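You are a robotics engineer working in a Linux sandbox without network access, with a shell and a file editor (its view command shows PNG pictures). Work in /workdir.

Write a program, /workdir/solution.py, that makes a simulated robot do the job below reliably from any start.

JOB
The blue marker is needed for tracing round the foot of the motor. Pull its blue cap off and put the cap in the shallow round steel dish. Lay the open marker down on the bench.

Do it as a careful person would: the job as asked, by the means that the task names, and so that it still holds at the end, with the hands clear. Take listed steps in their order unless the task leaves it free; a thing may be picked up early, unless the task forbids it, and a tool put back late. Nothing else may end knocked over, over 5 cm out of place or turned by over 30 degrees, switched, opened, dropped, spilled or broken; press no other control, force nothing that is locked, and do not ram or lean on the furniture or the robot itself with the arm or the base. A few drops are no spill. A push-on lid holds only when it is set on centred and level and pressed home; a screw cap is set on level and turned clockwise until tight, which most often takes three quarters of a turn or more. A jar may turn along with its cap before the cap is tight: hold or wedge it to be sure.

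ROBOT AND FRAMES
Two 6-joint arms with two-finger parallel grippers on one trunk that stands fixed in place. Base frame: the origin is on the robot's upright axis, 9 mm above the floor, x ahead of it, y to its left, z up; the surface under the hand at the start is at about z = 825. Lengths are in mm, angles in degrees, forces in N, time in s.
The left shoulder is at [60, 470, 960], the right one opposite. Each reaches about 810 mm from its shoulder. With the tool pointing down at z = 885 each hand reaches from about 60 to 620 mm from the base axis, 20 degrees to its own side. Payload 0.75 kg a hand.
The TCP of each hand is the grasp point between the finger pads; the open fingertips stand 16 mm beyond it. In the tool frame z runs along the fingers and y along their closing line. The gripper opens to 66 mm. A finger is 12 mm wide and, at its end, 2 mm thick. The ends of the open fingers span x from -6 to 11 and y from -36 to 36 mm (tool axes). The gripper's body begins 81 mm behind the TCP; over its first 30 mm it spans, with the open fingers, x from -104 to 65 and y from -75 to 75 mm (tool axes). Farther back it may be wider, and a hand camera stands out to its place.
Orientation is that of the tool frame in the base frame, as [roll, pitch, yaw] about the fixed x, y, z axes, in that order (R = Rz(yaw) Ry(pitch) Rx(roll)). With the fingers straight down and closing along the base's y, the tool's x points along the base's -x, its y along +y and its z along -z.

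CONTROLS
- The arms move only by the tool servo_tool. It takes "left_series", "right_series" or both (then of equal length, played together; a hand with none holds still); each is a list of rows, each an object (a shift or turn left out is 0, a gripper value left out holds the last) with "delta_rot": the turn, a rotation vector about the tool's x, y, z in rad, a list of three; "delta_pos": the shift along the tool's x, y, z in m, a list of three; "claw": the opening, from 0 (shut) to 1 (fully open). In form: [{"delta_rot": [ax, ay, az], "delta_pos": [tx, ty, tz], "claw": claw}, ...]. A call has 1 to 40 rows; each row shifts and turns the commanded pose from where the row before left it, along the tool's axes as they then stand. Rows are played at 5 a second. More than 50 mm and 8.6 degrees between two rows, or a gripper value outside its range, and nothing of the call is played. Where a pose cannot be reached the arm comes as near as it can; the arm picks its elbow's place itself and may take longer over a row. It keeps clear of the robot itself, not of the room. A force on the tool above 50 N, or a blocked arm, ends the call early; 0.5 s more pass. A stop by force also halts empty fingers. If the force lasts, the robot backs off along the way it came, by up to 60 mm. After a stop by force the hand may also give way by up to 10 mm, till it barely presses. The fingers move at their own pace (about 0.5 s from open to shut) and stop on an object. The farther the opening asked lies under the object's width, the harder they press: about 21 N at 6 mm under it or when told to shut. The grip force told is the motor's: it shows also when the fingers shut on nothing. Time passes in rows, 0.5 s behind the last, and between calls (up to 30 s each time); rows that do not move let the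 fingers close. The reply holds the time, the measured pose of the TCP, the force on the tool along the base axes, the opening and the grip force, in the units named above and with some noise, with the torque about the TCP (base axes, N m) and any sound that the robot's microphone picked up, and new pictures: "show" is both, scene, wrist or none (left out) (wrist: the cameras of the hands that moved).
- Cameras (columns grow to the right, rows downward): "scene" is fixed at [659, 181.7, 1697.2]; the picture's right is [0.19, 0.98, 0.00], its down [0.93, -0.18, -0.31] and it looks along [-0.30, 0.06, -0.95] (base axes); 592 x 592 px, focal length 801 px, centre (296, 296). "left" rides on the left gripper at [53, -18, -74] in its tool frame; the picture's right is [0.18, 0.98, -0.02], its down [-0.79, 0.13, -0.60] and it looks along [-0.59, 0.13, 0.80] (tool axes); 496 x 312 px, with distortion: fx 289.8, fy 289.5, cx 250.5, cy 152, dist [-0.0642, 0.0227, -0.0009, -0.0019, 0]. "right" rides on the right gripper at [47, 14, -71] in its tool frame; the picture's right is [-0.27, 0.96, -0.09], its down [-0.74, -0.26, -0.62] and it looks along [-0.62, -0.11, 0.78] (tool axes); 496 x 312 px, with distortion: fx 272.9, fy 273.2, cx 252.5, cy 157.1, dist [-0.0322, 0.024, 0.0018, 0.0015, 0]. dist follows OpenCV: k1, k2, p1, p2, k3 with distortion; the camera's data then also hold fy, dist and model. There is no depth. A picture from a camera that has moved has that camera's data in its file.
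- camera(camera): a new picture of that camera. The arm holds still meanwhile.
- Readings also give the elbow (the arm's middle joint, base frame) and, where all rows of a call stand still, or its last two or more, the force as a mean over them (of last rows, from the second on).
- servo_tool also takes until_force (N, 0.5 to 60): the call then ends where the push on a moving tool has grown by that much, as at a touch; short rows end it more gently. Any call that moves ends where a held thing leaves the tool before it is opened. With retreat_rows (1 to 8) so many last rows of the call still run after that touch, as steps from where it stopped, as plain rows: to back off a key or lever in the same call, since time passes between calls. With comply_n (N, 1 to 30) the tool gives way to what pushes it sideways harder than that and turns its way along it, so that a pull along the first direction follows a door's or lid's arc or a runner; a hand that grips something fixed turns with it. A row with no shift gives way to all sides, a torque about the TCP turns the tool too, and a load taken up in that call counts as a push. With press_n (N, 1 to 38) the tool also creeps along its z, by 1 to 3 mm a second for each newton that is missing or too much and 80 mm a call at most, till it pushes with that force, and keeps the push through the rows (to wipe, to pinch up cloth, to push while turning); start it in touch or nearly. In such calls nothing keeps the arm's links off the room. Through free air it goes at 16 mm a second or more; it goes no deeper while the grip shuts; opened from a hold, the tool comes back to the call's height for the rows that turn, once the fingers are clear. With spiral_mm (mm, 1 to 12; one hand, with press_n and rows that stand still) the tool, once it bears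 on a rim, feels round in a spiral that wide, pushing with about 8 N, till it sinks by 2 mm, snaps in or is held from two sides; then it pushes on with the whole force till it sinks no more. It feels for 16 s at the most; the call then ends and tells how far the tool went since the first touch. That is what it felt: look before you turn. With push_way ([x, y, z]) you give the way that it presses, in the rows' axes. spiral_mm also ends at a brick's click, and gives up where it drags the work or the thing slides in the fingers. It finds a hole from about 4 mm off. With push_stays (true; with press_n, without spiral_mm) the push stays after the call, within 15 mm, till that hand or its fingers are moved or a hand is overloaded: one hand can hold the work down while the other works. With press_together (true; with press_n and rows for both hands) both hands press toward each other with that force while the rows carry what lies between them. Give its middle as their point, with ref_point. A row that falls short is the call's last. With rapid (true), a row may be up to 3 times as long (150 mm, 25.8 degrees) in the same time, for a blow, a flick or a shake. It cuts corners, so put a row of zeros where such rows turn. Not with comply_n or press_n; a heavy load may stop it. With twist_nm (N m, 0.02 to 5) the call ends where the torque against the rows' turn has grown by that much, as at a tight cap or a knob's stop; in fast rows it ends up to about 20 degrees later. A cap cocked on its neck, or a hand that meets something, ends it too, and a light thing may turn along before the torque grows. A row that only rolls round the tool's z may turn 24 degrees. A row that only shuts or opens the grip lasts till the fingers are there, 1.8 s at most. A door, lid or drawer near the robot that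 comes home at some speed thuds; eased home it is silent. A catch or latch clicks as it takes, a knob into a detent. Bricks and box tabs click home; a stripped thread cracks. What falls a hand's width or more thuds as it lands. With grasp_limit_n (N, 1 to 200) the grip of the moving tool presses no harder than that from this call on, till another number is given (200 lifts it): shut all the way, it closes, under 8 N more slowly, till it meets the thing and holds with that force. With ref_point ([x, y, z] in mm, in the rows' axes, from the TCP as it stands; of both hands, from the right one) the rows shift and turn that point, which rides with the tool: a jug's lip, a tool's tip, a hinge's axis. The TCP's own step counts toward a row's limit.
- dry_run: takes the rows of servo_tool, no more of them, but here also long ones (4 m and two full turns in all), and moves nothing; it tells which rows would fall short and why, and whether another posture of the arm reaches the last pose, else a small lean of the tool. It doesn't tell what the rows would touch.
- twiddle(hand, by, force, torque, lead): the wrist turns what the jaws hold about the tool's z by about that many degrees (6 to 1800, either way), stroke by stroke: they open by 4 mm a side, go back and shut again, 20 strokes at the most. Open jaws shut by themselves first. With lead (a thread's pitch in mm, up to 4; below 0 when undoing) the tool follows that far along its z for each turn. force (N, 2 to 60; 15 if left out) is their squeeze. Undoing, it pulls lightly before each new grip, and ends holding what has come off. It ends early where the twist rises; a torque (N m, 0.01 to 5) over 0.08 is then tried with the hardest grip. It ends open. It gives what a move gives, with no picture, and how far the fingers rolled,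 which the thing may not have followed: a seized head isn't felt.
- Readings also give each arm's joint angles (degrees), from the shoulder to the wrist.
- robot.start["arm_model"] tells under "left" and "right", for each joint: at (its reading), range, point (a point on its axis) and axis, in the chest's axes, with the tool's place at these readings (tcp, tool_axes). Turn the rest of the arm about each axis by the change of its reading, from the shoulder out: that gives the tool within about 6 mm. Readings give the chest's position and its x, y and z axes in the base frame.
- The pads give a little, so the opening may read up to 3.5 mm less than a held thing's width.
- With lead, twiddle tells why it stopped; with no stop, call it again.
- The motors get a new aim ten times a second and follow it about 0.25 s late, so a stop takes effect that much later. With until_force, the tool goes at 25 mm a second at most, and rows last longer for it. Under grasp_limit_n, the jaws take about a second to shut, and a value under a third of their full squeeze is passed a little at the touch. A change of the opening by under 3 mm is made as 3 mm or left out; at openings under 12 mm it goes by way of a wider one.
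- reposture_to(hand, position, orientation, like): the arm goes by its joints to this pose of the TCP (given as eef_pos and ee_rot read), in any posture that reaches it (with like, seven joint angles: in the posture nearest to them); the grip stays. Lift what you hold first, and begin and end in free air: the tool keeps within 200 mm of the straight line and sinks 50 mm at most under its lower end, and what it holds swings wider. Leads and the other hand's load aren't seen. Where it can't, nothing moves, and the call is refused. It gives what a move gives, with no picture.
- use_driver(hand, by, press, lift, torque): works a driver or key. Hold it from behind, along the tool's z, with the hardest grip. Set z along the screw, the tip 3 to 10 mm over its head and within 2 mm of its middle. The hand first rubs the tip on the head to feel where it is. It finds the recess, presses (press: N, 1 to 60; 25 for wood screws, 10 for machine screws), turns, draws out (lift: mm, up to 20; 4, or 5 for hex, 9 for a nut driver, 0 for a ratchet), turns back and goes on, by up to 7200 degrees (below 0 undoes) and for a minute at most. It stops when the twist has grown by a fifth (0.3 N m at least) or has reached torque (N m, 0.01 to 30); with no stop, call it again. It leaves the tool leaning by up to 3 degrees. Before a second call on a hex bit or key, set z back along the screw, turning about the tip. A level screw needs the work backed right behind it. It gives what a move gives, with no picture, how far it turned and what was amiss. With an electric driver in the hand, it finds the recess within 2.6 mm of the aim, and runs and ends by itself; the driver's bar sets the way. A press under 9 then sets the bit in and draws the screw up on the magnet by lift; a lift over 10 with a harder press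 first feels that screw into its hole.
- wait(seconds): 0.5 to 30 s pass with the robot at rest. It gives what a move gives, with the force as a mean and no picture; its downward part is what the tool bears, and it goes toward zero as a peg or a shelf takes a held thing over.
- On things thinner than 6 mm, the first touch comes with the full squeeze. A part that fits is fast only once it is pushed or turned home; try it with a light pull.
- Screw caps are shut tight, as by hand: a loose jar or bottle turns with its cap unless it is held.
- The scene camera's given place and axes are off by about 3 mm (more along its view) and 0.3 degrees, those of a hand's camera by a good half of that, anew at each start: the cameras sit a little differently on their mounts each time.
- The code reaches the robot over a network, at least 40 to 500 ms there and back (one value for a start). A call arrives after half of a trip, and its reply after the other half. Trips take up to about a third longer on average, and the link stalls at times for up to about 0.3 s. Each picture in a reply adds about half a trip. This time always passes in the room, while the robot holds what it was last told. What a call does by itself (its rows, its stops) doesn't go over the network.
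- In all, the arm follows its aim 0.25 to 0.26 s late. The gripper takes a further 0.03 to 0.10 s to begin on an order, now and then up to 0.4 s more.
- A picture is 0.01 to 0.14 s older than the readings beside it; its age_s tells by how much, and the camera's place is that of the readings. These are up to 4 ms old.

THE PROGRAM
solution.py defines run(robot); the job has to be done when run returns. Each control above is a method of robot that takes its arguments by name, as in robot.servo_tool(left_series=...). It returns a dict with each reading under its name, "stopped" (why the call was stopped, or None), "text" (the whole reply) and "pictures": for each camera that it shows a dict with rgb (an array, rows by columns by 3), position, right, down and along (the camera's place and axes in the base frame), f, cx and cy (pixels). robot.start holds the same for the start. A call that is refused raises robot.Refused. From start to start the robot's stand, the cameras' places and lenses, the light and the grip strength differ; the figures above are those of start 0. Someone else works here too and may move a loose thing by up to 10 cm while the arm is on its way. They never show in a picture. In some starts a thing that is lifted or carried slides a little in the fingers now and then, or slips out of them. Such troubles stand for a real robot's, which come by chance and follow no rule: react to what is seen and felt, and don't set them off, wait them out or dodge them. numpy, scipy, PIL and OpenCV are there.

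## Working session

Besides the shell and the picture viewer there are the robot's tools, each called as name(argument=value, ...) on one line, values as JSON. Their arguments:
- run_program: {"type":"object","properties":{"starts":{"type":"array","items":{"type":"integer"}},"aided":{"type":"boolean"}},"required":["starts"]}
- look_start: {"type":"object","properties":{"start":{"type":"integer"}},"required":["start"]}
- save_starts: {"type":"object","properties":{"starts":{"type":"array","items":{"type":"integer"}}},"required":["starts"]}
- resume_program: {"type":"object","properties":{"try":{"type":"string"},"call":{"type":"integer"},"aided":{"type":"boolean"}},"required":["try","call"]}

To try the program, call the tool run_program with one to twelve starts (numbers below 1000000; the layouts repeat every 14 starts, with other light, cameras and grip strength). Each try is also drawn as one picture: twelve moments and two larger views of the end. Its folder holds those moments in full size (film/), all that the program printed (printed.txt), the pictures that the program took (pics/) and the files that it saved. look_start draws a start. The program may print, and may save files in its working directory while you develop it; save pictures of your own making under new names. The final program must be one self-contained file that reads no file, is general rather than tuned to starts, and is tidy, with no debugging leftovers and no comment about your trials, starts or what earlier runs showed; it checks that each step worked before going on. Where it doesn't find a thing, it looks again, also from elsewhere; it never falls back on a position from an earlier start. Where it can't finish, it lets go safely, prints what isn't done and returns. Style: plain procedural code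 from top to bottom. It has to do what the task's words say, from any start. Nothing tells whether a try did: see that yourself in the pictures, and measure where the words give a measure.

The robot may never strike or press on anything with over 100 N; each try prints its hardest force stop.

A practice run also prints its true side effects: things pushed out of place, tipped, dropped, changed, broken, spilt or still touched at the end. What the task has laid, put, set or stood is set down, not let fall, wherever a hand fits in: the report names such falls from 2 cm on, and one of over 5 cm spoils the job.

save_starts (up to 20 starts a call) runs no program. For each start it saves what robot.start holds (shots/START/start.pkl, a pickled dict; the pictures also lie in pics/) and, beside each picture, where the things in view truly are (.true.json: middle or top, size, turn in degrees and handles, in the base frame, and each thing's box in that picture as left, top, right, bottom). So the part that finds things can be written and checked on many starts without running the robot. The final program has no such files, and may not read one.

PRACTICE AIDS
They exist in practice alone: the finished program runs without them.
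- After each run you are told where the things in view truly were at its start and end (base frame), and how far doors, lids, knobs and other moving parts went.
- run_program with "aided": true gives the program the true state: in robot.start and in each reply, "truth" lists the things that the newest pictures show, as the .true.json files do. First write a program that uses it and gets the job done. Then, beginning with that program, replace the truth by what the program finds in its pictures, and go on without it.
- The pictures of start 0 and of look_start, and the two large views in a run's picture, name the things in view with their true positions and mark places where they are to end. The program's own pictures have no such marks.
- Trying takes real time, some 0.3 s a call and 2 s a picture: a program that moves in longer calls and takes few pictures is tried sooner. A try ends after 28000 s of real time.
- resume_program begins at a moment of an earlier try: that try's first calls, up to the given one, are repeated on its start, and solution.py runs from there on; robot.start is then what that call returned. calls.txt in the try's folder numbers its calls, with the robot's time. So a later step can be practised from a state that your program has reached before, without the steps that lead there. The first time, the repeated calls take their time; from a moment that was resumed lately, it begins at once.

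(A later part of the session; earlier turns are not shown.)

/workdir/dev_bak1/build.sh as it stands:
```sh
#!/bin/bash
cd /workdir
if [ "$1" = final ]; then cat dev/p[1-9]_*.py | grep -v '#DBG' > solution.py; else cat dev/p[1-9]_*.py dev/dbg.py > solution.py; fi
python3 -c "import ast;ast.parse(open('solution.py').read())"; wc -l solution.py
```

run_program(starts=[19,27,22,18,24,26], aided=true)

```text
start 19: the program ran to its end; ended at 565 s after 344 calls; force stops 0; side effects: none; picture: runs/017_start19/film.png
truly, at the start (base frame, mm): blue marker middle [624.0, -44.0, 791.0], turned 95.0 degrees; steel parts dish middle [427.0, -36.0, 819.0], turned -107.0 degrees; yellow pliers middle [619.0, 28.0, 790.0], turned -156.0 degrees; pliers handle middle [613.0, 3.0, 790.0], turned to 0.0 degrees (shut 0.0, open 32.0); thin drill bit middle [626.0, 208.0, 802.0], turned 84.0 degrees; wide-head screw middle [619.0, 242.0, 804.0], turned 137.0 degrees; measuring jug middle [590.0, -324.0, 848.0], turned 164.0 degrees; spray can cap middle [726.0, 21.0, 893.0], turned -166.0 degrees; spray button middle [726.0, 21.0, 898.0], slid to -0.0 (shut 0.0, open 3.0); marker cap middle [672.0, -40.0, 791.0], turned 95.0 degrees; slim screw middle [686.0, 245.0, 803.0], turned -170.0 degrees; cutting oil can middle [726.0, 21.0, 836.0], turned -166.0 degrees; drill battery middle [752.0, 132.0, 836.0], turned -149.0 degrees
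truly, at the end (base frame, mm): blue marker middle [439.0, -36.0, 821.0], turned -10.0 degrees; measuring jug middle [590.0, -324.0, 848.0], turned 164.0 degrees; marker cap middle [412.0, -36.0, 821.0], turned 143.0 degrees; wide-head screw middle [619.0, 242.0, 804.0], turned 137.0 degrees; steel parts dish middle [428.0, -37.0, 819.0], turned -108.0 degrees; thin drill bit middle [626.0, 208.0, 802.0], turned 84.0 degrees
truly, parts that move: pliers handle turns from 0 (shut) to 32 (open) degrees: 0 at the start, 0 to 0 on the way, 0 at the end; spray button slides from 0 (shut) to 3 (open) mm: -0 at the start, -0 to -0 on the way, -0 at the end; drill trigger slides from 0 (shut) to 8 (open) mm: -0 at the start, -0 to -0 on the way, -0 at the end; drill direction switch slides from -4 (shut) to 4 (open) mm: 3.8 at the start, 3.8 to 3.8 on the way, 3.8 at the end; drill battery release key turns from 0 (shut) to 12 (open) degrees: -0 at the start, -0 to -0 on the way, -0 at the end; black turntable top turns from 0 (shut) to 360 (open) degrees: -0 at the start, -0 to -0 on the way, -0 at the end; motor fan turns from 0 (shut) to 360 (open) degrees: -0 at the start, -0 to -0 on the way, -0 at the end; vice jaw slides from 0 (shut) to 75 (open) mm: -0 at the start, -0 to -0 on the way, -0 at the end
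Not done: laying the open marker down

start 27: the program ran to its end; ended at 583 s after 310 calls; force stops 0; side effects: none; picture: runs/017_start27/film.png
truly, at the start (base frame, mm): blue marker middle [600.0, 54.0, 804.0], turned 105.0 degrees; steel parts dish middle [406.0, 20.0, 832.0], turned -80.0 degrees; wide-head screw middle [544.0, 334.0, 816.0], turned 147.0 degrees; thin drill bit middle [557.0, 301.0, 815.0], turned 95.0 degrees; slim screw middle [610.0, 349.0, 815.0], turned -159.0 degrees; yellow pliers middle [582.0, 123.0, 803.0], turned -145.0 degrees; grey motor lead middle [656.0, 448.0, 919.0]; spray can cap middle [669.0, 124.0, 905.0], turned -164.0 degrees; spray button middle [669.0, 124.0, 911.0], slid to -0.0 (shut 0.0, open 3.0); pliers handle middle [581.0, 97.0, 803.0], turned to 0.0 degrees (shut 0.0, open 32.0); drill battery middle [694.0, 249.0, 848.0], turned -138.0 degrees; blue motor lead middle [678.0, 462.0, 922.0]; cutting oil can middle [669.0, 124.0, 849.0], turned -164.0 degrees; marker cap middle [647.0, 66.0, 804.0], turned 105.0 degrees; electric motor middle [687.0, 531.0, 902.0], turned -150.0 degrees; round steel plate middle [691.0, 525.0, 847.0], turned -84.0 degrees
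truly, at the end (base frame, mm): blue marker middle [388.0, -40.0, 855.0], turned -17.0 degrees; wide-head screw middle [544.0, 334.0, 816.0], turned 147.0 degrees; thin drill bit middle [557.0, 301.0, 815.0], turned 95.0 degrees; slim screw middle [610.0, 349.0, 815.0], turned -159.0 degrees; marker cap middle [407.0, 23.0, 833.0], turned 49.0 degrees; measuring jug middle [659.0, -265.0, 865.0], turned 153.0 degrees; steel parts dish middle [406.0, 20.0, 832.0], turned -80.0 degrees
truly, parts that move: spray button slides from 0 (shut) to 3 (open) mm: -0 at the start, -0 to -0 on the way, -0 at the end; pliers handle turns from 0 (shut) to 32 (open) degrees: 0 at the start, 0 to 0 on the way, 0 at the end; drill trigger slides from 0 (shut) to 7 (open) mm: -0 at the start, -0 to -0 on the way, -0 at the end; drill battery release key turns from 0 (shut) to 12 (open) degrees: -0 at the start, -0 to -0 on the way, -0 at the end; drill torque collar turns from 0 (shut) to 300 (open) degrees: 120 at the start, 120 to 120 on the way, 120 at the end; drill chuck turns from 0 (shut) to 1440 (open) degrees: 1172.4 at the start, 1172.4 to 1172.4 on the way, 1172.4 at the end; black turntable top turns from 0 (shut) to 360 (open) degrees: -0 at the start, -0 to -0 on the way, -0 at the end; drill direction switch slides from -4 (shut) to 4 (open) mm: 3.7 at the start, 3.7 to 3.7 on the way, 3.7 at the end
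Not done: laying the open marker down

start 22: the program ran to its end; ended at 387 s after 172 calls; force stops 0; side effects: marker/cap was dropped, not set down; picture: runs/017_start22/film.png
truly, at the start (base frame, mm): blue marker middle [600.0, -5.0, 801.0], turned 98.0 degrees; steel parts dish middle [399.0, 22.0, 829.0], turned -93.0 degrees; measuring jug middle [597.0, -253.0, 858.0], turned 165.0 degrees; thin drill bit middle [585.0, 244.0, 811.0], turned 88.0 degrees; wide-head screw middle [575.0, 278.0, 813.0], turned 141.0 degrees; yellow pliers middle [590.0, 65.0, 800.0], turned -152.0 degrees; pliers handle middle [586.0, 40.0, 800.0], turned to 0.0 degrees (shut 0.0, open 32.0); marker cap middle [647.0, 1.0, 801.0], turned 98.0 degrees; spray can cap middle [713.0, 53.0, 902.0], turned 131.0 degrees; spray button middle [713.0, 53.0, 907.0], slid to -0.0 (shut 0.0, open 3.0)
truly, at the end (base frame, mm): blue marker middle [388.0, -237.0, 818.0], turned 103.0 degrees; short screw middle [586.0, 376.0, 813.0], turned -49.0 degrees; wide-head screw middle [575.0, 278.0, 813.0], turned 141.0 degrees; measuring jug middle [597.0, -253.0, 858.0], turned 165.0 degrees; thin drill bit middle [585.0, 244.0, 811.0], turned 88.0 degrees; slim screw middle [642.0, 286.0, 812.0], turned -166.0 degrees; marker cap middle [505.0, -69.0, 818.0], turned -46.0 degrees; steel parts dish middle [419.0, 21.0, 829.0], turned -107.0 degrees
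truly, parts that move: pliers handle turns from 0 (shut) to 32 (open) degrees: 0 at the start, 0 to 0 on the way, 0 at the end; spray button slides from 0 (shut) to 3 (open) mm: -0 at the start, -0 to -0 on the way, -0 at the end; drill battery release key turns from 0 (shut) to 12 (open) degrees: -0 at the start, -0 to -0 on the way, -0 at the end; drill trigger slides from 0 (shut) to 7 (open) mm: -0 at the start, -0 to -0 on the way, -0 at the end; drill chuck turns from 0 (shut) to 1440 (open) degrees: 1172.4 at the start, 1172.4 to 1172.4 on the way, 1172.4 at the end; drill torque collar turns from 0 (shut) to 300 (open) degrees: 120 at the start, 120 to 120 on the way, 120 at the end
Not done: putting the cap in the dish; laying the open marker down

start 18: the program ran to its end; ended at 244 s after 121 calls; force stops 0; side effects: none; picture: runs/017_start18/film.png
truly, at the start (base frame, mm): blue marker middle [754.0, 368.0, 900.0], turned 102.0 degrees; steel parts dish middle [528.0, 384.0, 932.0], turned -71.0 degrees
truly, at the end (base frame, mm): blue marker middle [769.0, 360.0, 900.0], turned -90.0 degrees; marker cap middle [524.0, 386.0, 933.0], turned 76.0 degrees; steel parts dish middle [528.0, 384.0, 932.0], turned -71.0 degrees
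truly, parts that move: pliers handle turns from 0 (shut) to 32 (open) degrees: 0 at the start, 0 to 0 on the way, 0 at the end; spray button slides from 0 (shut) to 3 (open) mm: -0 at the start, -0 to -0 on the way, -0 at the end; drill torque collar turns from 0 (shut) to 300 (open) degrees: 120 at the start, 120 to 120 on the way, 120 at the end; drill chuck turns from 0 (shut) to 1440 (open) degrees: 1172.4 at the start, 1172.4 to 1172.4 on the way, 1172.4 at the end; vice jaw slides from 0 (shut) to 84 (open) mm: -0 at the start, -0 to -0 on the way, -0 at the end; vice screw bar turns from 0 (shut) to 200 (open) degrees: 0 at the start, 0 to 0 on the way, 0 at the end
Done.

start 24: the program ran to its end; ended at 144 s after 81 calls; force stops 0; side effects: none; picture: runs/017_start24/film.png
truly, at the start (base frame, mm): blue marker middle [593.0, 26.0, 799.0], turned 101.0 degrees; steel parts dish middle [397.0, 12.0, 829.0], turned -74.0 degrees; pliers handle middle [576.0, 71.0, 799.0], turned to 0.0 degrees (shut 0.0, open 32.0); yellow pliers middle [579.0, 97.0, 798.0], turned -149.0 degrees; measuring jug middle [613.0, -249.0, 859.0], turned 124.0 degrees; thin drill bit middle [566.0, 279.0, 810.0], turned 91.0 degrees; wide-head screw middle [555.0, 312.0, 812.0], turned 143.0 degrees; marker cap middle [640.0, 35.0, 799.0], turned 101.0 degrees; spray can cap middle [697.0, 82.0, 902.0], turned -161.0 degrees; spray button middle [697.0, 82.0, 908.0], slid to -0.0 (shut 0.0, open 3.0); slim screw middle [622.0, 324.0, 811.0], turned -163.0 degrees; short screw middle [561.0, 412.0, 812.0], turned -46.0 degrees; cutting oil can middle [697.0, 82.0, 845.0], turned -161.0 degrees; drill battery middle [701.0, 217.0, 844.0], turned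 -142.0 degrees
truly, at the end (base frame, mm): blue marker middle [594.0, 13.0, 799.0], turned 88.0 degrees; short screw middle [561.0, 412.0, 812.0], turned -46.0 degrees; wide-head screw middle [555.0, 312.0, 812.0], turned 143.0 degrees; thin drill bit middle [566.0, 279.0, 810.0], turned 91.0 degrees; measuring jug middle [613.0, -249.0, 859.0], turned 124.0 degrees; slim screw middle [622.0, 324.0, 811.0], turned -163.0 degrees; marker cap middle [388.0, 11.0, 830.0], turned 33.0 degrees; steel parts dish middle [398.0, 11.0, 829.0], turned -74.0 degrees
truly, parts that move: pliers handle turns from 0 (shut) to 32 (open) degrees: 0 at the start, 0 to 0 on the way, 0 at the end; spray button slides from 0 (shut) to 3 (open) mm: -0 at the start, -0 to -0 on the way, -0 at the end; drill battery release key turns from 0 (shut) to 12 (open) degrees: -0 at the start, -0 to -0 on the way, -0 at the end; drill trigger slides from 0 (shut) to 8 (open) mm: -0 at the start, -0 to -0 on the way, -0 at the end
Done.

start 26: the program ran to its end; ended at 156 s after 84 calls; force stops 0; side effects: none; picture: runs/017_start26/film.png
truly, at the start (base frame, mm): blue marker middle [616.0, 41.0, 790.0], turned 105.0 degrees; steel parts dish middle [423.0, 15.0, 819.0], turned -82.0 degrees; thin drill bit middle [572.0, 288.0, 801.0], turned 95.0 degrees; wide-head screw middle [559.0, 321.0, 803.0], turned 147.0 degrees; yellow pliers middle [598.0, 109.0, 789.0], turned -145.0 degrees; pliers handle middle [597.0, 85.0, 789.0], turned to 0.0 degrees (shut 0.0, open 32.0); slim screw middle [625.0, 336.0, 801.0], turned -159.0 degrees; spray can cap middle [712.0, 103.0, 892.0], turned -148.0 degrees; spray button middle [712.0, 103.0, 897.0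], slid to -0.0 (shut 0.0, open 3.0); drill battery middle [710.0, 237.0, 835.0], turned -138.0 degrees; grey motor lead middle [671.0, 436.0, 905.0]; marker cap middle [663.0, 53.0, 790.0], turned 105.0 degrees; cutting oil can middle [712.0, 103.0, 835.0], turned -148.0 degrees; taped splice middle [607.0, 475.0, 841.0], turned 153.0 degrees
truly, at the end (base frame, mm): blue marker middle [621.0, 45.0, 790.0], turned 95.0 degrees
truly, parts that move: pliers handle turns from 0 (shut) to 32 (open) degrees: 0 at the start, 0 to 0 on the way, 0 at the end; spray button slides from 0 (shut) to 3 (open) mm: -0 at the start, -0 to -0 on the way, -0 at the end; drill trigger slides from 0 (shut) to 8 (open) mm: -0 at the start, -0 to -0 on the way, -0 at the end; drill direction switch slides from -4 (shut) to 4 (open) mm: 3.8 at the start, 3.8 to 3.8 on the way, 3.8 at the end; drill torque collar turns from 0 (shut) to 300 (open) degrees: 120 at the start, 120 to 120 on the way, 120 at the end; drill chuck turns from 0 (shut) to 1440 (open) degrees: 1172.4 at the start, 1172.4 to 1172.4 on the way, 1172.4 at the end; drill battery release key turns from 0 (shut) to 12 (open) degrees: -0 at the start, -0 to -0 on the way, -0 at the end
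Done.
```

```bash
cd /workdir && ls && ls dev && wc -l dev/p*.py dev/dbg.py && cat dev/build.sh
```

```text
dev
dev_bak1
pics
runs
shots
solution.py
start0
view
brief.py
build.sh
cam.py
dbg.py
dishset.py
exp_head.py
inj.sh
kin.py
mont.py
p1_geom.py
p2_see.py
p3_move.py
p4_job.py
part.py
plan1.py
plan2.py
plan3.py
plan4.py
poseerr.py
refit.py
replay.py
stiff.py
sub.py
sum.py
t_dish.py
t_plan.py
t_scene.py
t_sight.py
track.py
zoom.py
  121 dev/p1_geom.py
  221 dev/p2_see.py
  169 dev/p3_move.py
  442 dev/p4_job.py
    9 dev/part.py
   22 dev/plan1.py
   24 dev/plan2.py
   17 dev/plan3.py
   11 dev/plan4.py
   35 dev/poseerr.py
   59 dev/dbg.py
 1130 total
#!/bin/bash
# build.sh final | build.sh [start:kind:n ...]   (debug build, with drops injected in those starts)
cd /workdir
if [ "$1" = final ]; then cat dev/p[1-9]_*.py | grep -v '#DBG' > solution.py; else cat dev/p[1-9]_*.py dev/dbg.py > solution.py
python3 - "$@" >> solution.py <<'P'
import sys,pickle
F={}
for a in sys.argv[1:]:
    s,k,n=a.split(':');F[round(sum(pickle.load(open('shots/%s/start.pkl'%s,'rb'))['pictures']['scene']['position']))]=(k,int(n))
assert len(F)==len(sys.argv)-1
print('FAULTS =',F)
P
fi
python3 -c "import ast;ast.parse(open('solution.py').read())"; wc -l solution.py
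```

```bash
cd /workdir && cat dev/p1_geom.py dev/p2_see.py
```

```text
"""Uncap the blue marker, put the cap in the steel dish, lay the marker on the bench.

Lengths are in mm and angles in degrees. A pose is (position, 3x3 axes). A "rod" is the
marker or a part of it: a dict with its kind, the place of the marker's rear end, the unit
axis from there toward the cap, and the length of the whole capped marker.
"""
import itertools

import cv2
import numpy as np
from scipy.optimize import least_squares
from scipy.spatial.transform import Rotation

SIDE = {"left": 1, "right": -1}
OTHER = {"left": "right", "right": "left"}
FORWARD, UP = np.array([1.0, 0.0, 0.0]), np.array([0.0, 0.0, 1.0])
SPOKES = np.array([[np.cos(angle), np.sin(angle), 0] for angle in np.radians(np.arange(0, 360, 5))])

# The arm: link lengths, the bend of the upper arm, and the joint ranges that are used.
UPPER_ARM, FOREARM, HAND, BEND = 305.85, 300.0, 200.0, 11.227
JOINT_MIN = np.array([-150.0, -80.0, 20.0, -165.0, 8.0, -168.0])
JOINT_MAX = np.array([150.0, 69.0, 165.0, 165.0, 122.0, 168.0])
JOINT_ROOM = np.array([5.0, 3.5, 16.0, 8.0, 8.0, 8.0])
# What the joints are first taken to trail their commands by, turning down and turning up.
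FIRST_TRAIL = np.array([[-0.2, 0.0, -1.1, -0.4, -0.3, -0.3], [0.2, 0.3, 0.1, 0.4, 0.3, 0.3]])

# The hand: where a rod's axis lies in a grip off the bench and in one in the air, and
# balls (x, y, z, radius) round the parts that stand out, all in the tool's axes.
FULL_OPENING, EMPTY_OPENING = 66.0, 4.0
GENTLE_GRIP, FULL_GRIP = 7, 100
TIP_GRIP, PAD_GRIP = np.array([3.5, 0.0, 9.0]), np.array([2.5, 0.0, 5.0])
HAND_BALLS = np.array([[x, y, -83, 18] for x in (-12, 12) for y in (-62, -30, 0, 30, 62)]
                      + [[x, y, -50, 13] for x in (-18, 22) for y in (-28, 28)] + [[-85, 0, -115, 32]], float)
MEET_ROLL = 66.0

# Outlines as (place along the axis, radius), in parts of the capped marker's length.
OUTLINE = {
    "marker": np.array([[0.0, 0.059], [0.01, 0.064], [0.72, 0.066], [0.99, 0.060], [1.0, 0.054]]),
    "barrel": np.array([[0.0, 0.059], [0.01, 0.064], [0.68, 0.064], [0.92, 0.014]]),
    "cap": np.array([[0.706, 0.067], [0.99, 0.060], [1.0, 0.054]]),
}
LABEL = (0.13, 0.67)
REAR_PART, MIDDLE_PART, CAP_PART = 0.12, 0.53, 0.87
USUAL_LENGTH = 130.0
RIM_HEIGHT = 52.0
ATTEMPTS = 14


# ---------------------------------------------------------------- geometry

def unit(v):
    return v / np.linalg.norm(v, axis=-1, keepdims=True)


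def turn(axes, angles):
    return Rotation.from_euler(axes, angles, degrees=True).as_matrix()


def heading(v):
    return np.degrees(np.arctan2(v[1], v[0]))


def axes_along(v):
    """Axes with x along v and y level."""
    return turn("ZY", [heading(v), -np.degrees(np.arctan2(v[2], np.hypot(v[0], v[1])))])


def shoulder(hand):
    return np.array([60.0, 470.0 * SIDE[hand], 960.0])


def pose_of_joints(hand, q):
    forearm = turn("ZY", [q[0], q[1] + q[2]])
    tool = forearm @ turn("ZYZ", q[3:])
    elbow = shoulder(hand) + UPPER_ARM * turn("ZY", [q[0], q[1] + BEND])[:, 2]
    return elbow + FOREARM * forearm[:, 2] + HAND * tool[:, 2], tool


def joints_of_pose(hand, pose):
    """Joint angles for a pose, or for a stack of poses; too far a pose leaves the arm stretched."""
    x, y, z = (pose[0] - HAND * pose[1][..., 2] - shoulder(hand)).T
    cosine = (x * x + y * y + z * z - UPPER_ARM ** 2 - FOREARM ** 2) / (2 * UPPER_ARM * FOREARM)
    fold = np.arccos(np.clip(cosine, -1, 1))
    upper = np.arctan2(np.hypot(x, y), z) - np.arctan2(FOREARM * np.sin(fold), UPPER_ARM + FOREARM * np.cos(fold))
    waist = np.arctan2(y, x)
    m = turn("ZY", np.degrees([waist, upper + fold]).T).swapaxes(-1, -2) @ pose[1]
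    return np.degrees([waist, upper, fold, np.arctan2(m[..., 1, 2], m[..., 0, 2]), np.arccos(m[..., 2, 2].clip(-1, 1)),
                       np.arctan2(m[..., 2, 1], -m[..., 2, 0])]).T + [0, -BEND, BEND, 0, 0, 0]


def point_on(rod, part):
    return rod["rear"] + part * rod["length"] * rod["axis"]


def middle_part(kind):
    return OUTLINE[kind][[0, -1], 0].mean()


def middle(rod):
    return point_on(rod, middle_part(rod["kind"]))


def make_rod(kind, centre, axis, length):
    return {"kind": kind, "rear": centre - middle_part(kind) * length * axis, "axis": axis, "length": length}


def rod_in_tool(rod, pose):
    return dict(rod, rear=(rod["rear"] - pose[0]) @ pose[1], axis=rod["axis"] @ pose[1])


def rod_in_base(rod, pose):
    return dict(rod, rear=pose[0] + pose[1] @ rod["rear"], axis=pose[1] @ rod["axis"])


def rod_surface(rod):
    across = axes_along(rod["axis"])[:, 1:]
    angles = np.linspace(0, 2 * np.pi, 28, endpoint=False)
    ring = np.c_[np.cos(angles), np.sin(angles)] @ across.T * rod["length"]
    return np.vstack([point_on(rod, part) + radius * ring for part, radius in OUTLINE[rod["kind"]]])


# ---------------------------------------------------------------- pictures

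def lens(picture):
    matrix = np.array([[picture["f"], 0, picture["cx"] - 0.5],
                       [0, picture.get("fy", picture["f"]), picture["cy"] - 0.5], [0, 0, 1.0]])
    axes = np.array([picture["right"], picture["down"], picture["along"]], float)
    return matrix, np.array(picture.get("dist", np.zeros(5)), float), axes


def project(picture, points):
    matrix, (k1, k2, p1, p2, _), axes = lens(picture)
    local = (np.reshape(points, (-1, 3)) - picture["position"]) @ axes.T
    x, y = (local[:, :2] / np.maximum(local[:, 2:], 3.0)).T
    r = np.minimum(x * x + y * y, 1.5)
    scale = 1 + k1 * r + k2 * r * r + 2 * p1 * y + 2 * p2 * x
    return np.c_[x * scale + p2 * r, y * scale + p1 * r] * matrix[[0, 1], [0, 1]] + matrix[:2, 2]


def on_level(picture, pixels, height):
    """Where the rays through these pixels meet a level plane."""
    matrix, dist, axes = lens(picture)
    flat = cv2.undistortPoints(np.array(pixels, float).reshape(-1, 1, 2), matrix, dist).reshape(-1, 2)
    rays = np.c_[flat, np.ones(len(flat))] @ axes
    return picture["position"] + rays * (height - picture["position"][2]) / np.minimum(rays[:, 2:], -0.05)


def sample(image, pixels):
    grid = np.asarray(pixels, np.float32)
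    return cv2.remap(image, grid[..., 0], grid[..., 1], cv2.INTER_LINEAR, borderMode=cv2.BORDER_REPLICATE)


def outside_by(pixels, corners):
    """How far pixels lie outside the convex hull of the corners; negative inside."""
    hull = corners[cv2.convexHull(corners.astype(np.float32), returnPoints=False).ravel()]
    edges = np.roll(hull, -1, axis=0) - hull
    normals = unit(np.c_[edges[:, 1], -edges[:, 0]] + 1e-12)
    return (pixels @ normals.T - (hull * normals).sum(axis=1)).max(axis=1)


def balanced(picture):
    """The picture, smoothed a little and with its colour cast taken out."""
    rgb = cv2.GaussianBlur(picture["rgb"].astype(np.float32), (0, 0), 0.7)
    some = rgb[::4, ::4].reshape(-1, 3)
    greyish = some[(some.min(axis=1) > np.maximum(12, 0.5 * some.max(axis=1))) & (some.max(axis=1) < 250)]
    if len(greyish) < 200:
        return rgb
    return rgb / np.median(greyish / greyish.mean(axis=1, keepdims=True), axis=0)


def blue_blobs(picture):
    """The strongly blue patches, largest first, each as (outline pixels, area)."""
    red, green, blue = cv2.split(cv2.resize(balanced(picture), None, fx=2, fy=2))
    excess = blue - 0.3 * red - 0.7 * green
    strong = excess > np.maximum(25, 0.3 * (blue + 10))
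    reach = cv2.getStructuringElement(cv2.MORPH_ELLIPSE, (13, 13))
    inside = excess > np.maximum(0.36 * cv2.dilate(excess, reach) + 0.64 * cv2.erode(excess, reach).clip(-40, 10), 10)
    _, labels, stats, _ = cv2.connectedComponentsWithStats(cv2.dilate(strong.astype(np.uint8), reach))
    blobs = []
    for label in 1 + np.argsort(-stats[1:, cv2.CC_STAT_AREA])[:8]:
        near = labels == label
        mask = (near & inside).astype(np.uint8)
        if np.percentile(excess[near & strong], 70) > 35 and mask.sum() > 100:
            contours = cv2.findContours(mask, cv2.RETR_EXTERNAL, cv2.CHAIN_APPROX_NONE)[0]
            longest = max(map(len, contours))
            outline = np.vstack([contour[:, 0] for contour in contours if len(contour) > 0.2 * longest])
            blobs.append((outline / 2.0 - 0.25, mask.sum() / 4.0))
    return blobs


def groups_of(blobs):
    """Every choice from the four largest patches."""
    return [group for size in range(1, 5) for group in itertools.combinations(blobs[:4], size)]


def free_edge(picture, outline, covers):
    """The pixels of an outline that belong to the thing's own edge."""
    width = min(cv2.minAreaRect(outline.astype(np.float32))[1])
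    keep = outside_by(outline, outline) > -max(1.0, 0.1 * width)
    keep &= (outline > 2).all(axis=1) & (outline < np.array(picture["rgb"].shape[1::-1]) - 3).all(axis=1)
    for cover in covers:
        keep &= outside_by(outline, project(picture, cover)) > 0
    edge = outline[keep]
    return edge[::len(edge) // 250 + 1]


def fit_rod(picture, edge, guess, shift, swing, dip):
    """Fit a rod's silhouette to edge pixels, given how far the guess may be off.

    Beside the pale label the blue may end short of the silhouette, which counts for little.
    Returns the rod, the share of the edge that it explains, and the fit's cost.
    """
    start, axes = middle(guess), axes_along(guess["axis"])
    spread = np.r_[np.broadcast_to(shift, 3), swing, dip]
    grain = 0.5 + 0.3 * picture["f"] / np.linalg.norm(start - picture["position"])
    parts = np.linspace(*OUTLINE[guess["kind"]][[0, -1], 0], 40)

    def moved(v):
        v = v * spread
        return make_rod(guess["kind"], start + axes @ v[:3], axes @ turn("ZY", v[3:])[:, 0], guess["length"])

    def misfit(v, labelled):
        error = outside_by(edge, project(picture, rod_surface(moved(v)))) / grain
        return np.where(labelled & (error < -0.5), -0.5 + 0.05 * (error + 0.5), error)

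    def residuals(v, softness, labelled):
        error = misfit(v, labelled)
        return np.r_[softness * np.sign(error) * np.sqrt(np.log1p((error / softness) ** 2) * 30 / len(edge)), v]

    v, labelled = np.zeros(5), False
    for softness in (30.0, 4.0, 1.5):
        fit = least_squares(residuals, v, args=(softness, labelled), max_nfev=25, ftol=1e-4)
        v = fit.x
        spine = project(picture, point_on(moved(v), parts[:, None]))
        beside = parts[np.linalg.norm(edge[:, None] - spine, axis=2).argmin(axis=1)]
        labelled = (beside > LABEL[0]) & (beside < LABEL[1])
    return moved(v), np.mean(np.abs(misfit(v, labelled)) < 2), fit.cost


def lettering_bias(picture, rod):
    """Positive where the white print lies on the rear half of the rod, as it should."""
    sideways = unit(np.cross(rod["axis"], middle(rod) - picture["position"])) * rod["length"]
    parts = np.linspace(0.2, 0.38, 24)
    pale = picture["rgb"][..., 1].astype(np.float32)
    means = []
    for stretch in (parts, 1 - parts):
        points = [point_on(rod, part) + off * sideways for part in stretch for off in np.linspace(-0.045, 0.045, 9)]
        means.append(sample(pale, project(picture, points)[None]).mean())
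    return (means[0] - means[1]) / (means[0] + means[1] + 1)


def lying_rods(picture, kind, height, covers=()):
    """Blue things of this kind's shape, best first, placed as if their axes lay at this height."""
    found = []
    span = np.ptp(OUTLINE[kind][:, 0])
    for group in groups_of(blue_blobs(picture)):
        outline, area = np.vstack([blob[0] for blob in group]), sum(blob[1] for blob in group)
        edge = free_edge(picture, outline, covers)
        points = on_level(picture, outline, height)
        centre = points.mean(axis=0)
        axis = np.linalg.svd(points - centre, full_matrices=False)[2][0]
        along = (points - centre) @ axis
        length = np.ptp(along) / span
        if len(edge) < 20 or not 0.55 < length / USUAL_LENGTH < 1.9:
            continue
        centre += axis * (along.min() + along.max()) / 2
        dip = 3.0 if covers else 0.3
        fits = [fit_rod(picture, edge, make_rod(kind, centre, way * axis, length), 60, 20, dip) for way in (1, -1)]
        rod, share, _ = max(fits, key=lambda fit: lettering_bias(picture, fit[0]) if kind == "marker" else fit[1])
        filled = area / cv2.contourArea(cv2.convexHull(project(picture, rod_surface(rod)).astype(np.float32)))
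        if share > 0.6 and filled > 0.4:
            scale = (height - picture["position"][2]) / (middle(rod) - picture["position"])[2]
            found.append((share * area, rescaled(picture, rod, scale)))
            found[-1][1]["dbg"] = np.round([share, filled], 2).tolist()  #DBG
    return [rod for _, rod in sorted(found, key=lambda item: -item[0])]


def rescaled(picture, rod, scale):
    """The rod that looks the same in the picture at another size and distance."""
    eye = picture["position"]
    return dict(rod, rear=eye + (rod["rear"] - eye) * scale, length=rod["length"] * scale)


def length_from_two_views(far, far_rod, near, near_rod):
    """The length at which two cameras' sightings of a rod meet, and by how much they still miss."""
    a, b = middle(far_rod) - far["position"], middle(near_rod) - near["position"]
    slope, gap = a / far_rod["length"] - b / near_rod["length"], near["position"] - far["position"]
    weighted = slope + 2.5 * (slope @ unit(b)) * unit(b)
    length = weighted @ gap / (weighted @ slope)
    return length, np.linalg.norm(slope * length - gap)


def bright_discs(picture, image, height):
    """The best circles on a level plane that are bright inside, as (middle, radius, share of the edge seen)."""
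    step, corner = 2.0, np.array([150.0, -800.0])
    grid = np.dstack(np.meshgrid(np.arange(400), np.arange(800)))
    pixels = project(picture, np.dstack([corner + step * grid, np.full(grid.shape[:2], height)])).reshape(grid.shape)
    in_view = ((pixels > 0) & (pixels < image.shape[::-1])).all(axis=2)
    slopes = np.array(np.gradient(cv2.GaussianBlur(sample(image, pixels), (0, 0), 0.8))[::-1])
    slopes *= in_view / np.sqrt((slopes ** 2).sum(axis=0) + 0.015 ** 2)
    offsets = np.mgrid[-54:55, -54:55][::-1]
    distance = np.hypot(*offsets).clip(1)
    radii, votes = np.arange(25, 52), []
    for radius in radii:
        ring = (1.2 - np.abs(distance - radius)).clip(0)
        kernels = -offsets / distance * ring / ring.sum()
        votes.append(sum(cv2.filter2D(slope, -1, kernel) for slope, kernel in zip(slopes, kernels)))
    best = np.max(votes, axis=0)
    peaks = (best == cv2.dilate(best, np.ones((5, 5)))) & (best > 0.5)
    discs = []
    for centre, radius in zip(grid[peaks], radii[np.argmax(votes, axis=0)[peaks]]):
        edge = centre + (radius + np.array([-1, 0, 1]))[:, None, None] * SPOKES[:, :2]
        inward = -(sample(np.dstack(slopes), edge) * SPOKES[:, :2]).sum(axis=2)
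        discs.append((np.r_[corner + step * centre, height], step * radius, np.mean(inward.max(axis=0).clip(0) ** 6)))
    return discs


def find_dish(picture, height, before=None):
    """The dish as (middle of the rim, radius), taking the rim to be at this height, or None.

    It is round, paler than what lies about it, and its turned floor shows a two-lobed sheen.
    """
    image = np.log(balanced(picture) + 15).astype(np.float32)

    def rings(centre, radii):
        return sample(image, project(picture, centre + radii[:, None, None] * SPOKES).reshape(len(radii), -1, 2))

    best, dish = 0.52, None
    for centre, radius, share in bright_discs(picture, image.min(axis=2), height):
        if before and np.linalg.norm(centre - before[0]) > 160:
            continue
        floor = np.median(rings(centre - 30 * UP, radius * np.linspace(0.3, 0.6, 7)).min(axis=2), axis=0)
        paler = np.median(floor) - np.median(rings(centre, radius * np.linspace(1.08, 1.3, 4))[..., 0])
        sheen = 4 * np.abs(np.fft.rfft(floor)[2]) / len(floor)
        score = share * min(1, paler / 0.25, (paler + sheen) / 0.75) * min(1, radius / 66)
        ALL.append((centre, radius, share, paler, sheen, score))  #DBG
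        if score > best:
            best, dish = score, (centre, radius)
    dbg('  dish', dish and dish[0], dish and float(dish[1]), float(best))  #DBG
    return dish
```

```bash
cd /workdir && cat dev/p3_move.py
```

```text
# ---------------------------------------------------------------- moving

def pose_of(world, hand):
    reply = world["reply"]
    return np.array(reply[hand + "_eef_pos"], float), turn("xyz", reply[hand + "_ee_rot"])


def opening_of(world, hand):
    return world["reply"][hand + "_opening"]


def play(world, series, **options):
    """Play rows for one hand or both, and note what the hands no longer hold. False if cut short."""
    for first in range(0, max(map(len, series.values())), 40):
        reply = world["reply"] = world["robot"].servo_tool(
            **{hand + "_series": rows[first:first + 40] for hand, rows in series.items()}, **options)
        for hand in SIDE:
            if opening_of(world, hand) < EMPTY_OPENING:
                if world["held"][hand]: dbg('LOST', hand, world["held"][hand]["kind"])  #DBG
                world["held"][hand] = None
        if reply["stopped"] or "out of reach" in reply["text"]:
            for hand in series:
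                world["aim"][hand], world["aim_guessed"][hand] = pose_of(world, hand), True
            return False
    return True


def overreach(hand, pose):
    """By how many degrees a pose, or each of a stack, leaves a joint too little room for corrections."""
    q = joints_of_pose(hand, pose)
    return np.maximum(q - JOINT_MAX + JOINT_ROOM, JOINT_MIN + JOINT_ROOM - q).clip(0).sum(axis=-1)


def joint_path(hand, start, goal, shares):
    """Joint angles along the straight line, or joint by joint where the arm cannot follow it."""
    swing = Rotation.from_matrix(start[1].T @ goal[1]).as_rotvec()
    path = np.array([joints_of_pose(hand, (start[0] + share * (goal[0] - start[0]),
                                           start[1] @ Rotation.from_rotvec(share * swing).as_matrix()))
                     for share in shares])
    low, high = np.minimum(JOINT_MIN, path[[0, -1]].min(axis=0)), np.maximum(JOINT_MAX, path[[0, -1]].max(axis=0))
    if (path < low).any() or (path > high).any() or np.abs(np.diff(path, axis=0)).max() > 20:
        path = path[0] + np.outer(shares, path[-1] - path[0])
    return path


def friction_band(world, hand, q):
    """Middle and half width of what each joint trails its command by; the shoulder's grows with the reach."""
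    falling, rising = world["trail"][hand].copy()
    falling[1] -= 0.005 * np.sin(np.radians([q[1] + BEND, q[1] + q[2]])) @ [UPPER_ARM, FOREARM]
    return (rising + falling) / 2, np.maximum((rising - falling) / 2, 0.05)


def rows_for(world, hand, goal, count):
    """Rows that lead each joint by as much as its friction makes it trail.

    Returns the rows, the commanded pose they end at, and the way each joint last turns.
    """
    shares = np.r_[0, (1 - np.cos(np.linspace(0.3, np.pi, count + 1)[1:])) / 2]
    path = joint_path(hand, pose_of(world, hand), goal, shares)
    aim = world["aim"][hand]
    mean, half = friction_band(world, hand, path[0])
    lag = joints_of_pose(hand, aim) - path[0] - mean
    way = np.clip(lag / half, -1, 1)
    strain = lag - half * way
    rows = []
    for before, q, share in zip(path, path[1:], shares[1:]):
        mean, half = friction_band(world, hand, q)
        way = np.clip(way + (q - before) / 0.1, -1, 1)
        lead = mean + half * way + strain * (1 - share) ** 2
        ahead = pose_of_joints(hand, np.clip(q + lead, JOINT_MIN, JOINT_MAX))
        rows.append({"delta_pos": ((ahead[0] - aim[0]) @ aim[1] / 1000).tolist(),
                     "delta_rot": Rotation.from_matrix(aim[1].T @ ahead[1]).as_rotvec().tolist()})
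        aim = ahead
    return rows, aim, way


def move(world, goals, opening=None, pace=20.0, free=True):
    """Bring hands to poses, at about `pace` mm a row. Returns False if the call was cut short.

    Empty hands take the given opening. After a move through free air, what each joint
    falls short by corrects its lead, or the commanded pose if a stop has left that unknown.
    """
    count = 3
    for hand, goal in goals.items():
        position, axes = pose_of(world, hand)
        angle = np.degrees(Rotation.from_matrix(axes.T @ goal[1]).magnitude())
        count = max(count, 2 + int(np.linalg.norm(goal[0] - position) / pace), 2 + int(angle / 4.5))
    for count in range(count, count + 90, 3):
        plans = {hand: rows_for(world, hand, goal, count) for hand, goal in goals.items()}
        if all(np.linalg.norm(row["delta_pos"]) < 0.049 and np.linalg.norm(row["delta_rot"]) < 0.148
               for plan in plans.values() for row in plan[0]):
            break
    for hand, (rows, _, _) in plans.items():
        if opening is not None and not world["held"][hand]:
            rows[0]["claw"] = float(np.clip(opening / FULL_OPENING, 0, 1))
        rows.append({})
    if not play(world, {hand: plan[0] for hand, plan in plans.items()}):
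        for hand in plans: dbg_move(world, hand, goals[hand], world["aim"][hand], 0, 0, free, False)  #DBG
        return False
    for hand, (_, aim, way) in plans.items():
        short = joints_of_pose(hand, goals[hand]) - joints_of_pose(hand, pose_of(world, hand))
        dbg_move(world, hand, goals[hand], aim, way, short, free, True)  #DBG
        if free and world["aim_guessed"][hand]:
            aim = pose_of_joints(hand, joints_of_pose(hand, aim) - np.clip(short, -4, 4))
            world["aim_guessed"][hand] = False
        elif free:
            gain = np.where([way == -1, way == 1], 0.6, 0.15) * (np.abs(way) == 1)
            world["trail"][hand] += gain * np.clip(short, -2, 2)
        world["aim"][hand] = aim
    return True


def set_opening(world, hand, opening, **options):
    play(world, {hand: [{"claw": float(np.clip(opening / FULL_OPENING, 0, 1))}, {}, {}]}, **options)
    dbg('opening t%.1f' % world['reply']['time'], hand, opening, opening_of(world, hand), world['reply'][hand + '_gripper_force'], pose_of(world, hand)[0], np.round(world['reply'][hand + '_force']), world['reply']['stopped'])  #DBG


def shifted(pose, shift):
    return pose[0] + shift, pose[1]


def sink_to_touch(world, hand, pose, most):
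    """Sink from this pose in small steps till the hand no longer follows, then ease off."""
    step = 0.009 * np.linalg.norm((pose[0] - shoulder(hand))[:2])
    heights = []
    for depth in np.arange(0, most + 3 * step, step):
        if not move(world, {hand: shifted(pose, -depth * UP)}, pace=6, free=False):
            return False
        heights.append(pose_of(world, hand)[0][2])
        if len(heights) > 2 and heights[-3] - heights[-1] < 0.8 * step and heights[-2] - heights[-1] < 0.5 * step:
            return move(world, {hand: shifted(pose_of(world, hand), 1.2 * UP)}, free=False)
    return False


def photo(world, camera):
    return world["robot"].camera(camera=camera)["pictures"][camera]


def finger_covers(world, hand):
    """Corner points of two bodies that enclose the fingers."""
    position, axes = pose_of(world, hand)
    inner = opening_of(world, hand) / 2 - 2.5
    corners = np.array([[x, inner + y, z] for z, xs, ys in ((19, (-5, 10), (0, 8)), (-48, (-28, 32), (0, 31)))
                        for x in xs for y in ys])
    return [position + corners * [1, side, 1] @ axes.T for side in (1, -1)]


def sight_rod(world, hand, guess, shift, swing):
    """The rod near the guess as this hand's camera sees it, in that arm's readings, or None.

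    Blue patches near it may be its parts, reflections or another thing: the most that fit together count.
    """
    picture, covers = photo(world, hand), finger_covers(world, hand)
    silhouette = project(picture, rod_surface(guess))
    slack = 2.5 * np.max(shift) * picture["f"] / np.linalg.norm(middle(guess) - picture["position"])
    near = [outline for outline, _ in blue_blobs(picture) if np.median(outside_by(outline, silhouette)) < slack]
    best, found = np.inf, None
    for group in groups_of(near):
        edge = free_edge(picture, np.vstack(group), covers)
        if len(edge) >= 30:
            rod, share, cost = fit_rod(picture, edge, guess, shift, swing, swing)
            cost -= 30 * sum(map(len, group)) / sum(map(len, near))
            if share > 0.5 and cost < best:
                best, found = cost, rod
                shown = edge, guess, rod, share  #DBG
    dbg_fit(world, hand, picture, *shown, covers, shift, swing) if found else dbg('sight none')  #DBG
    return found
```

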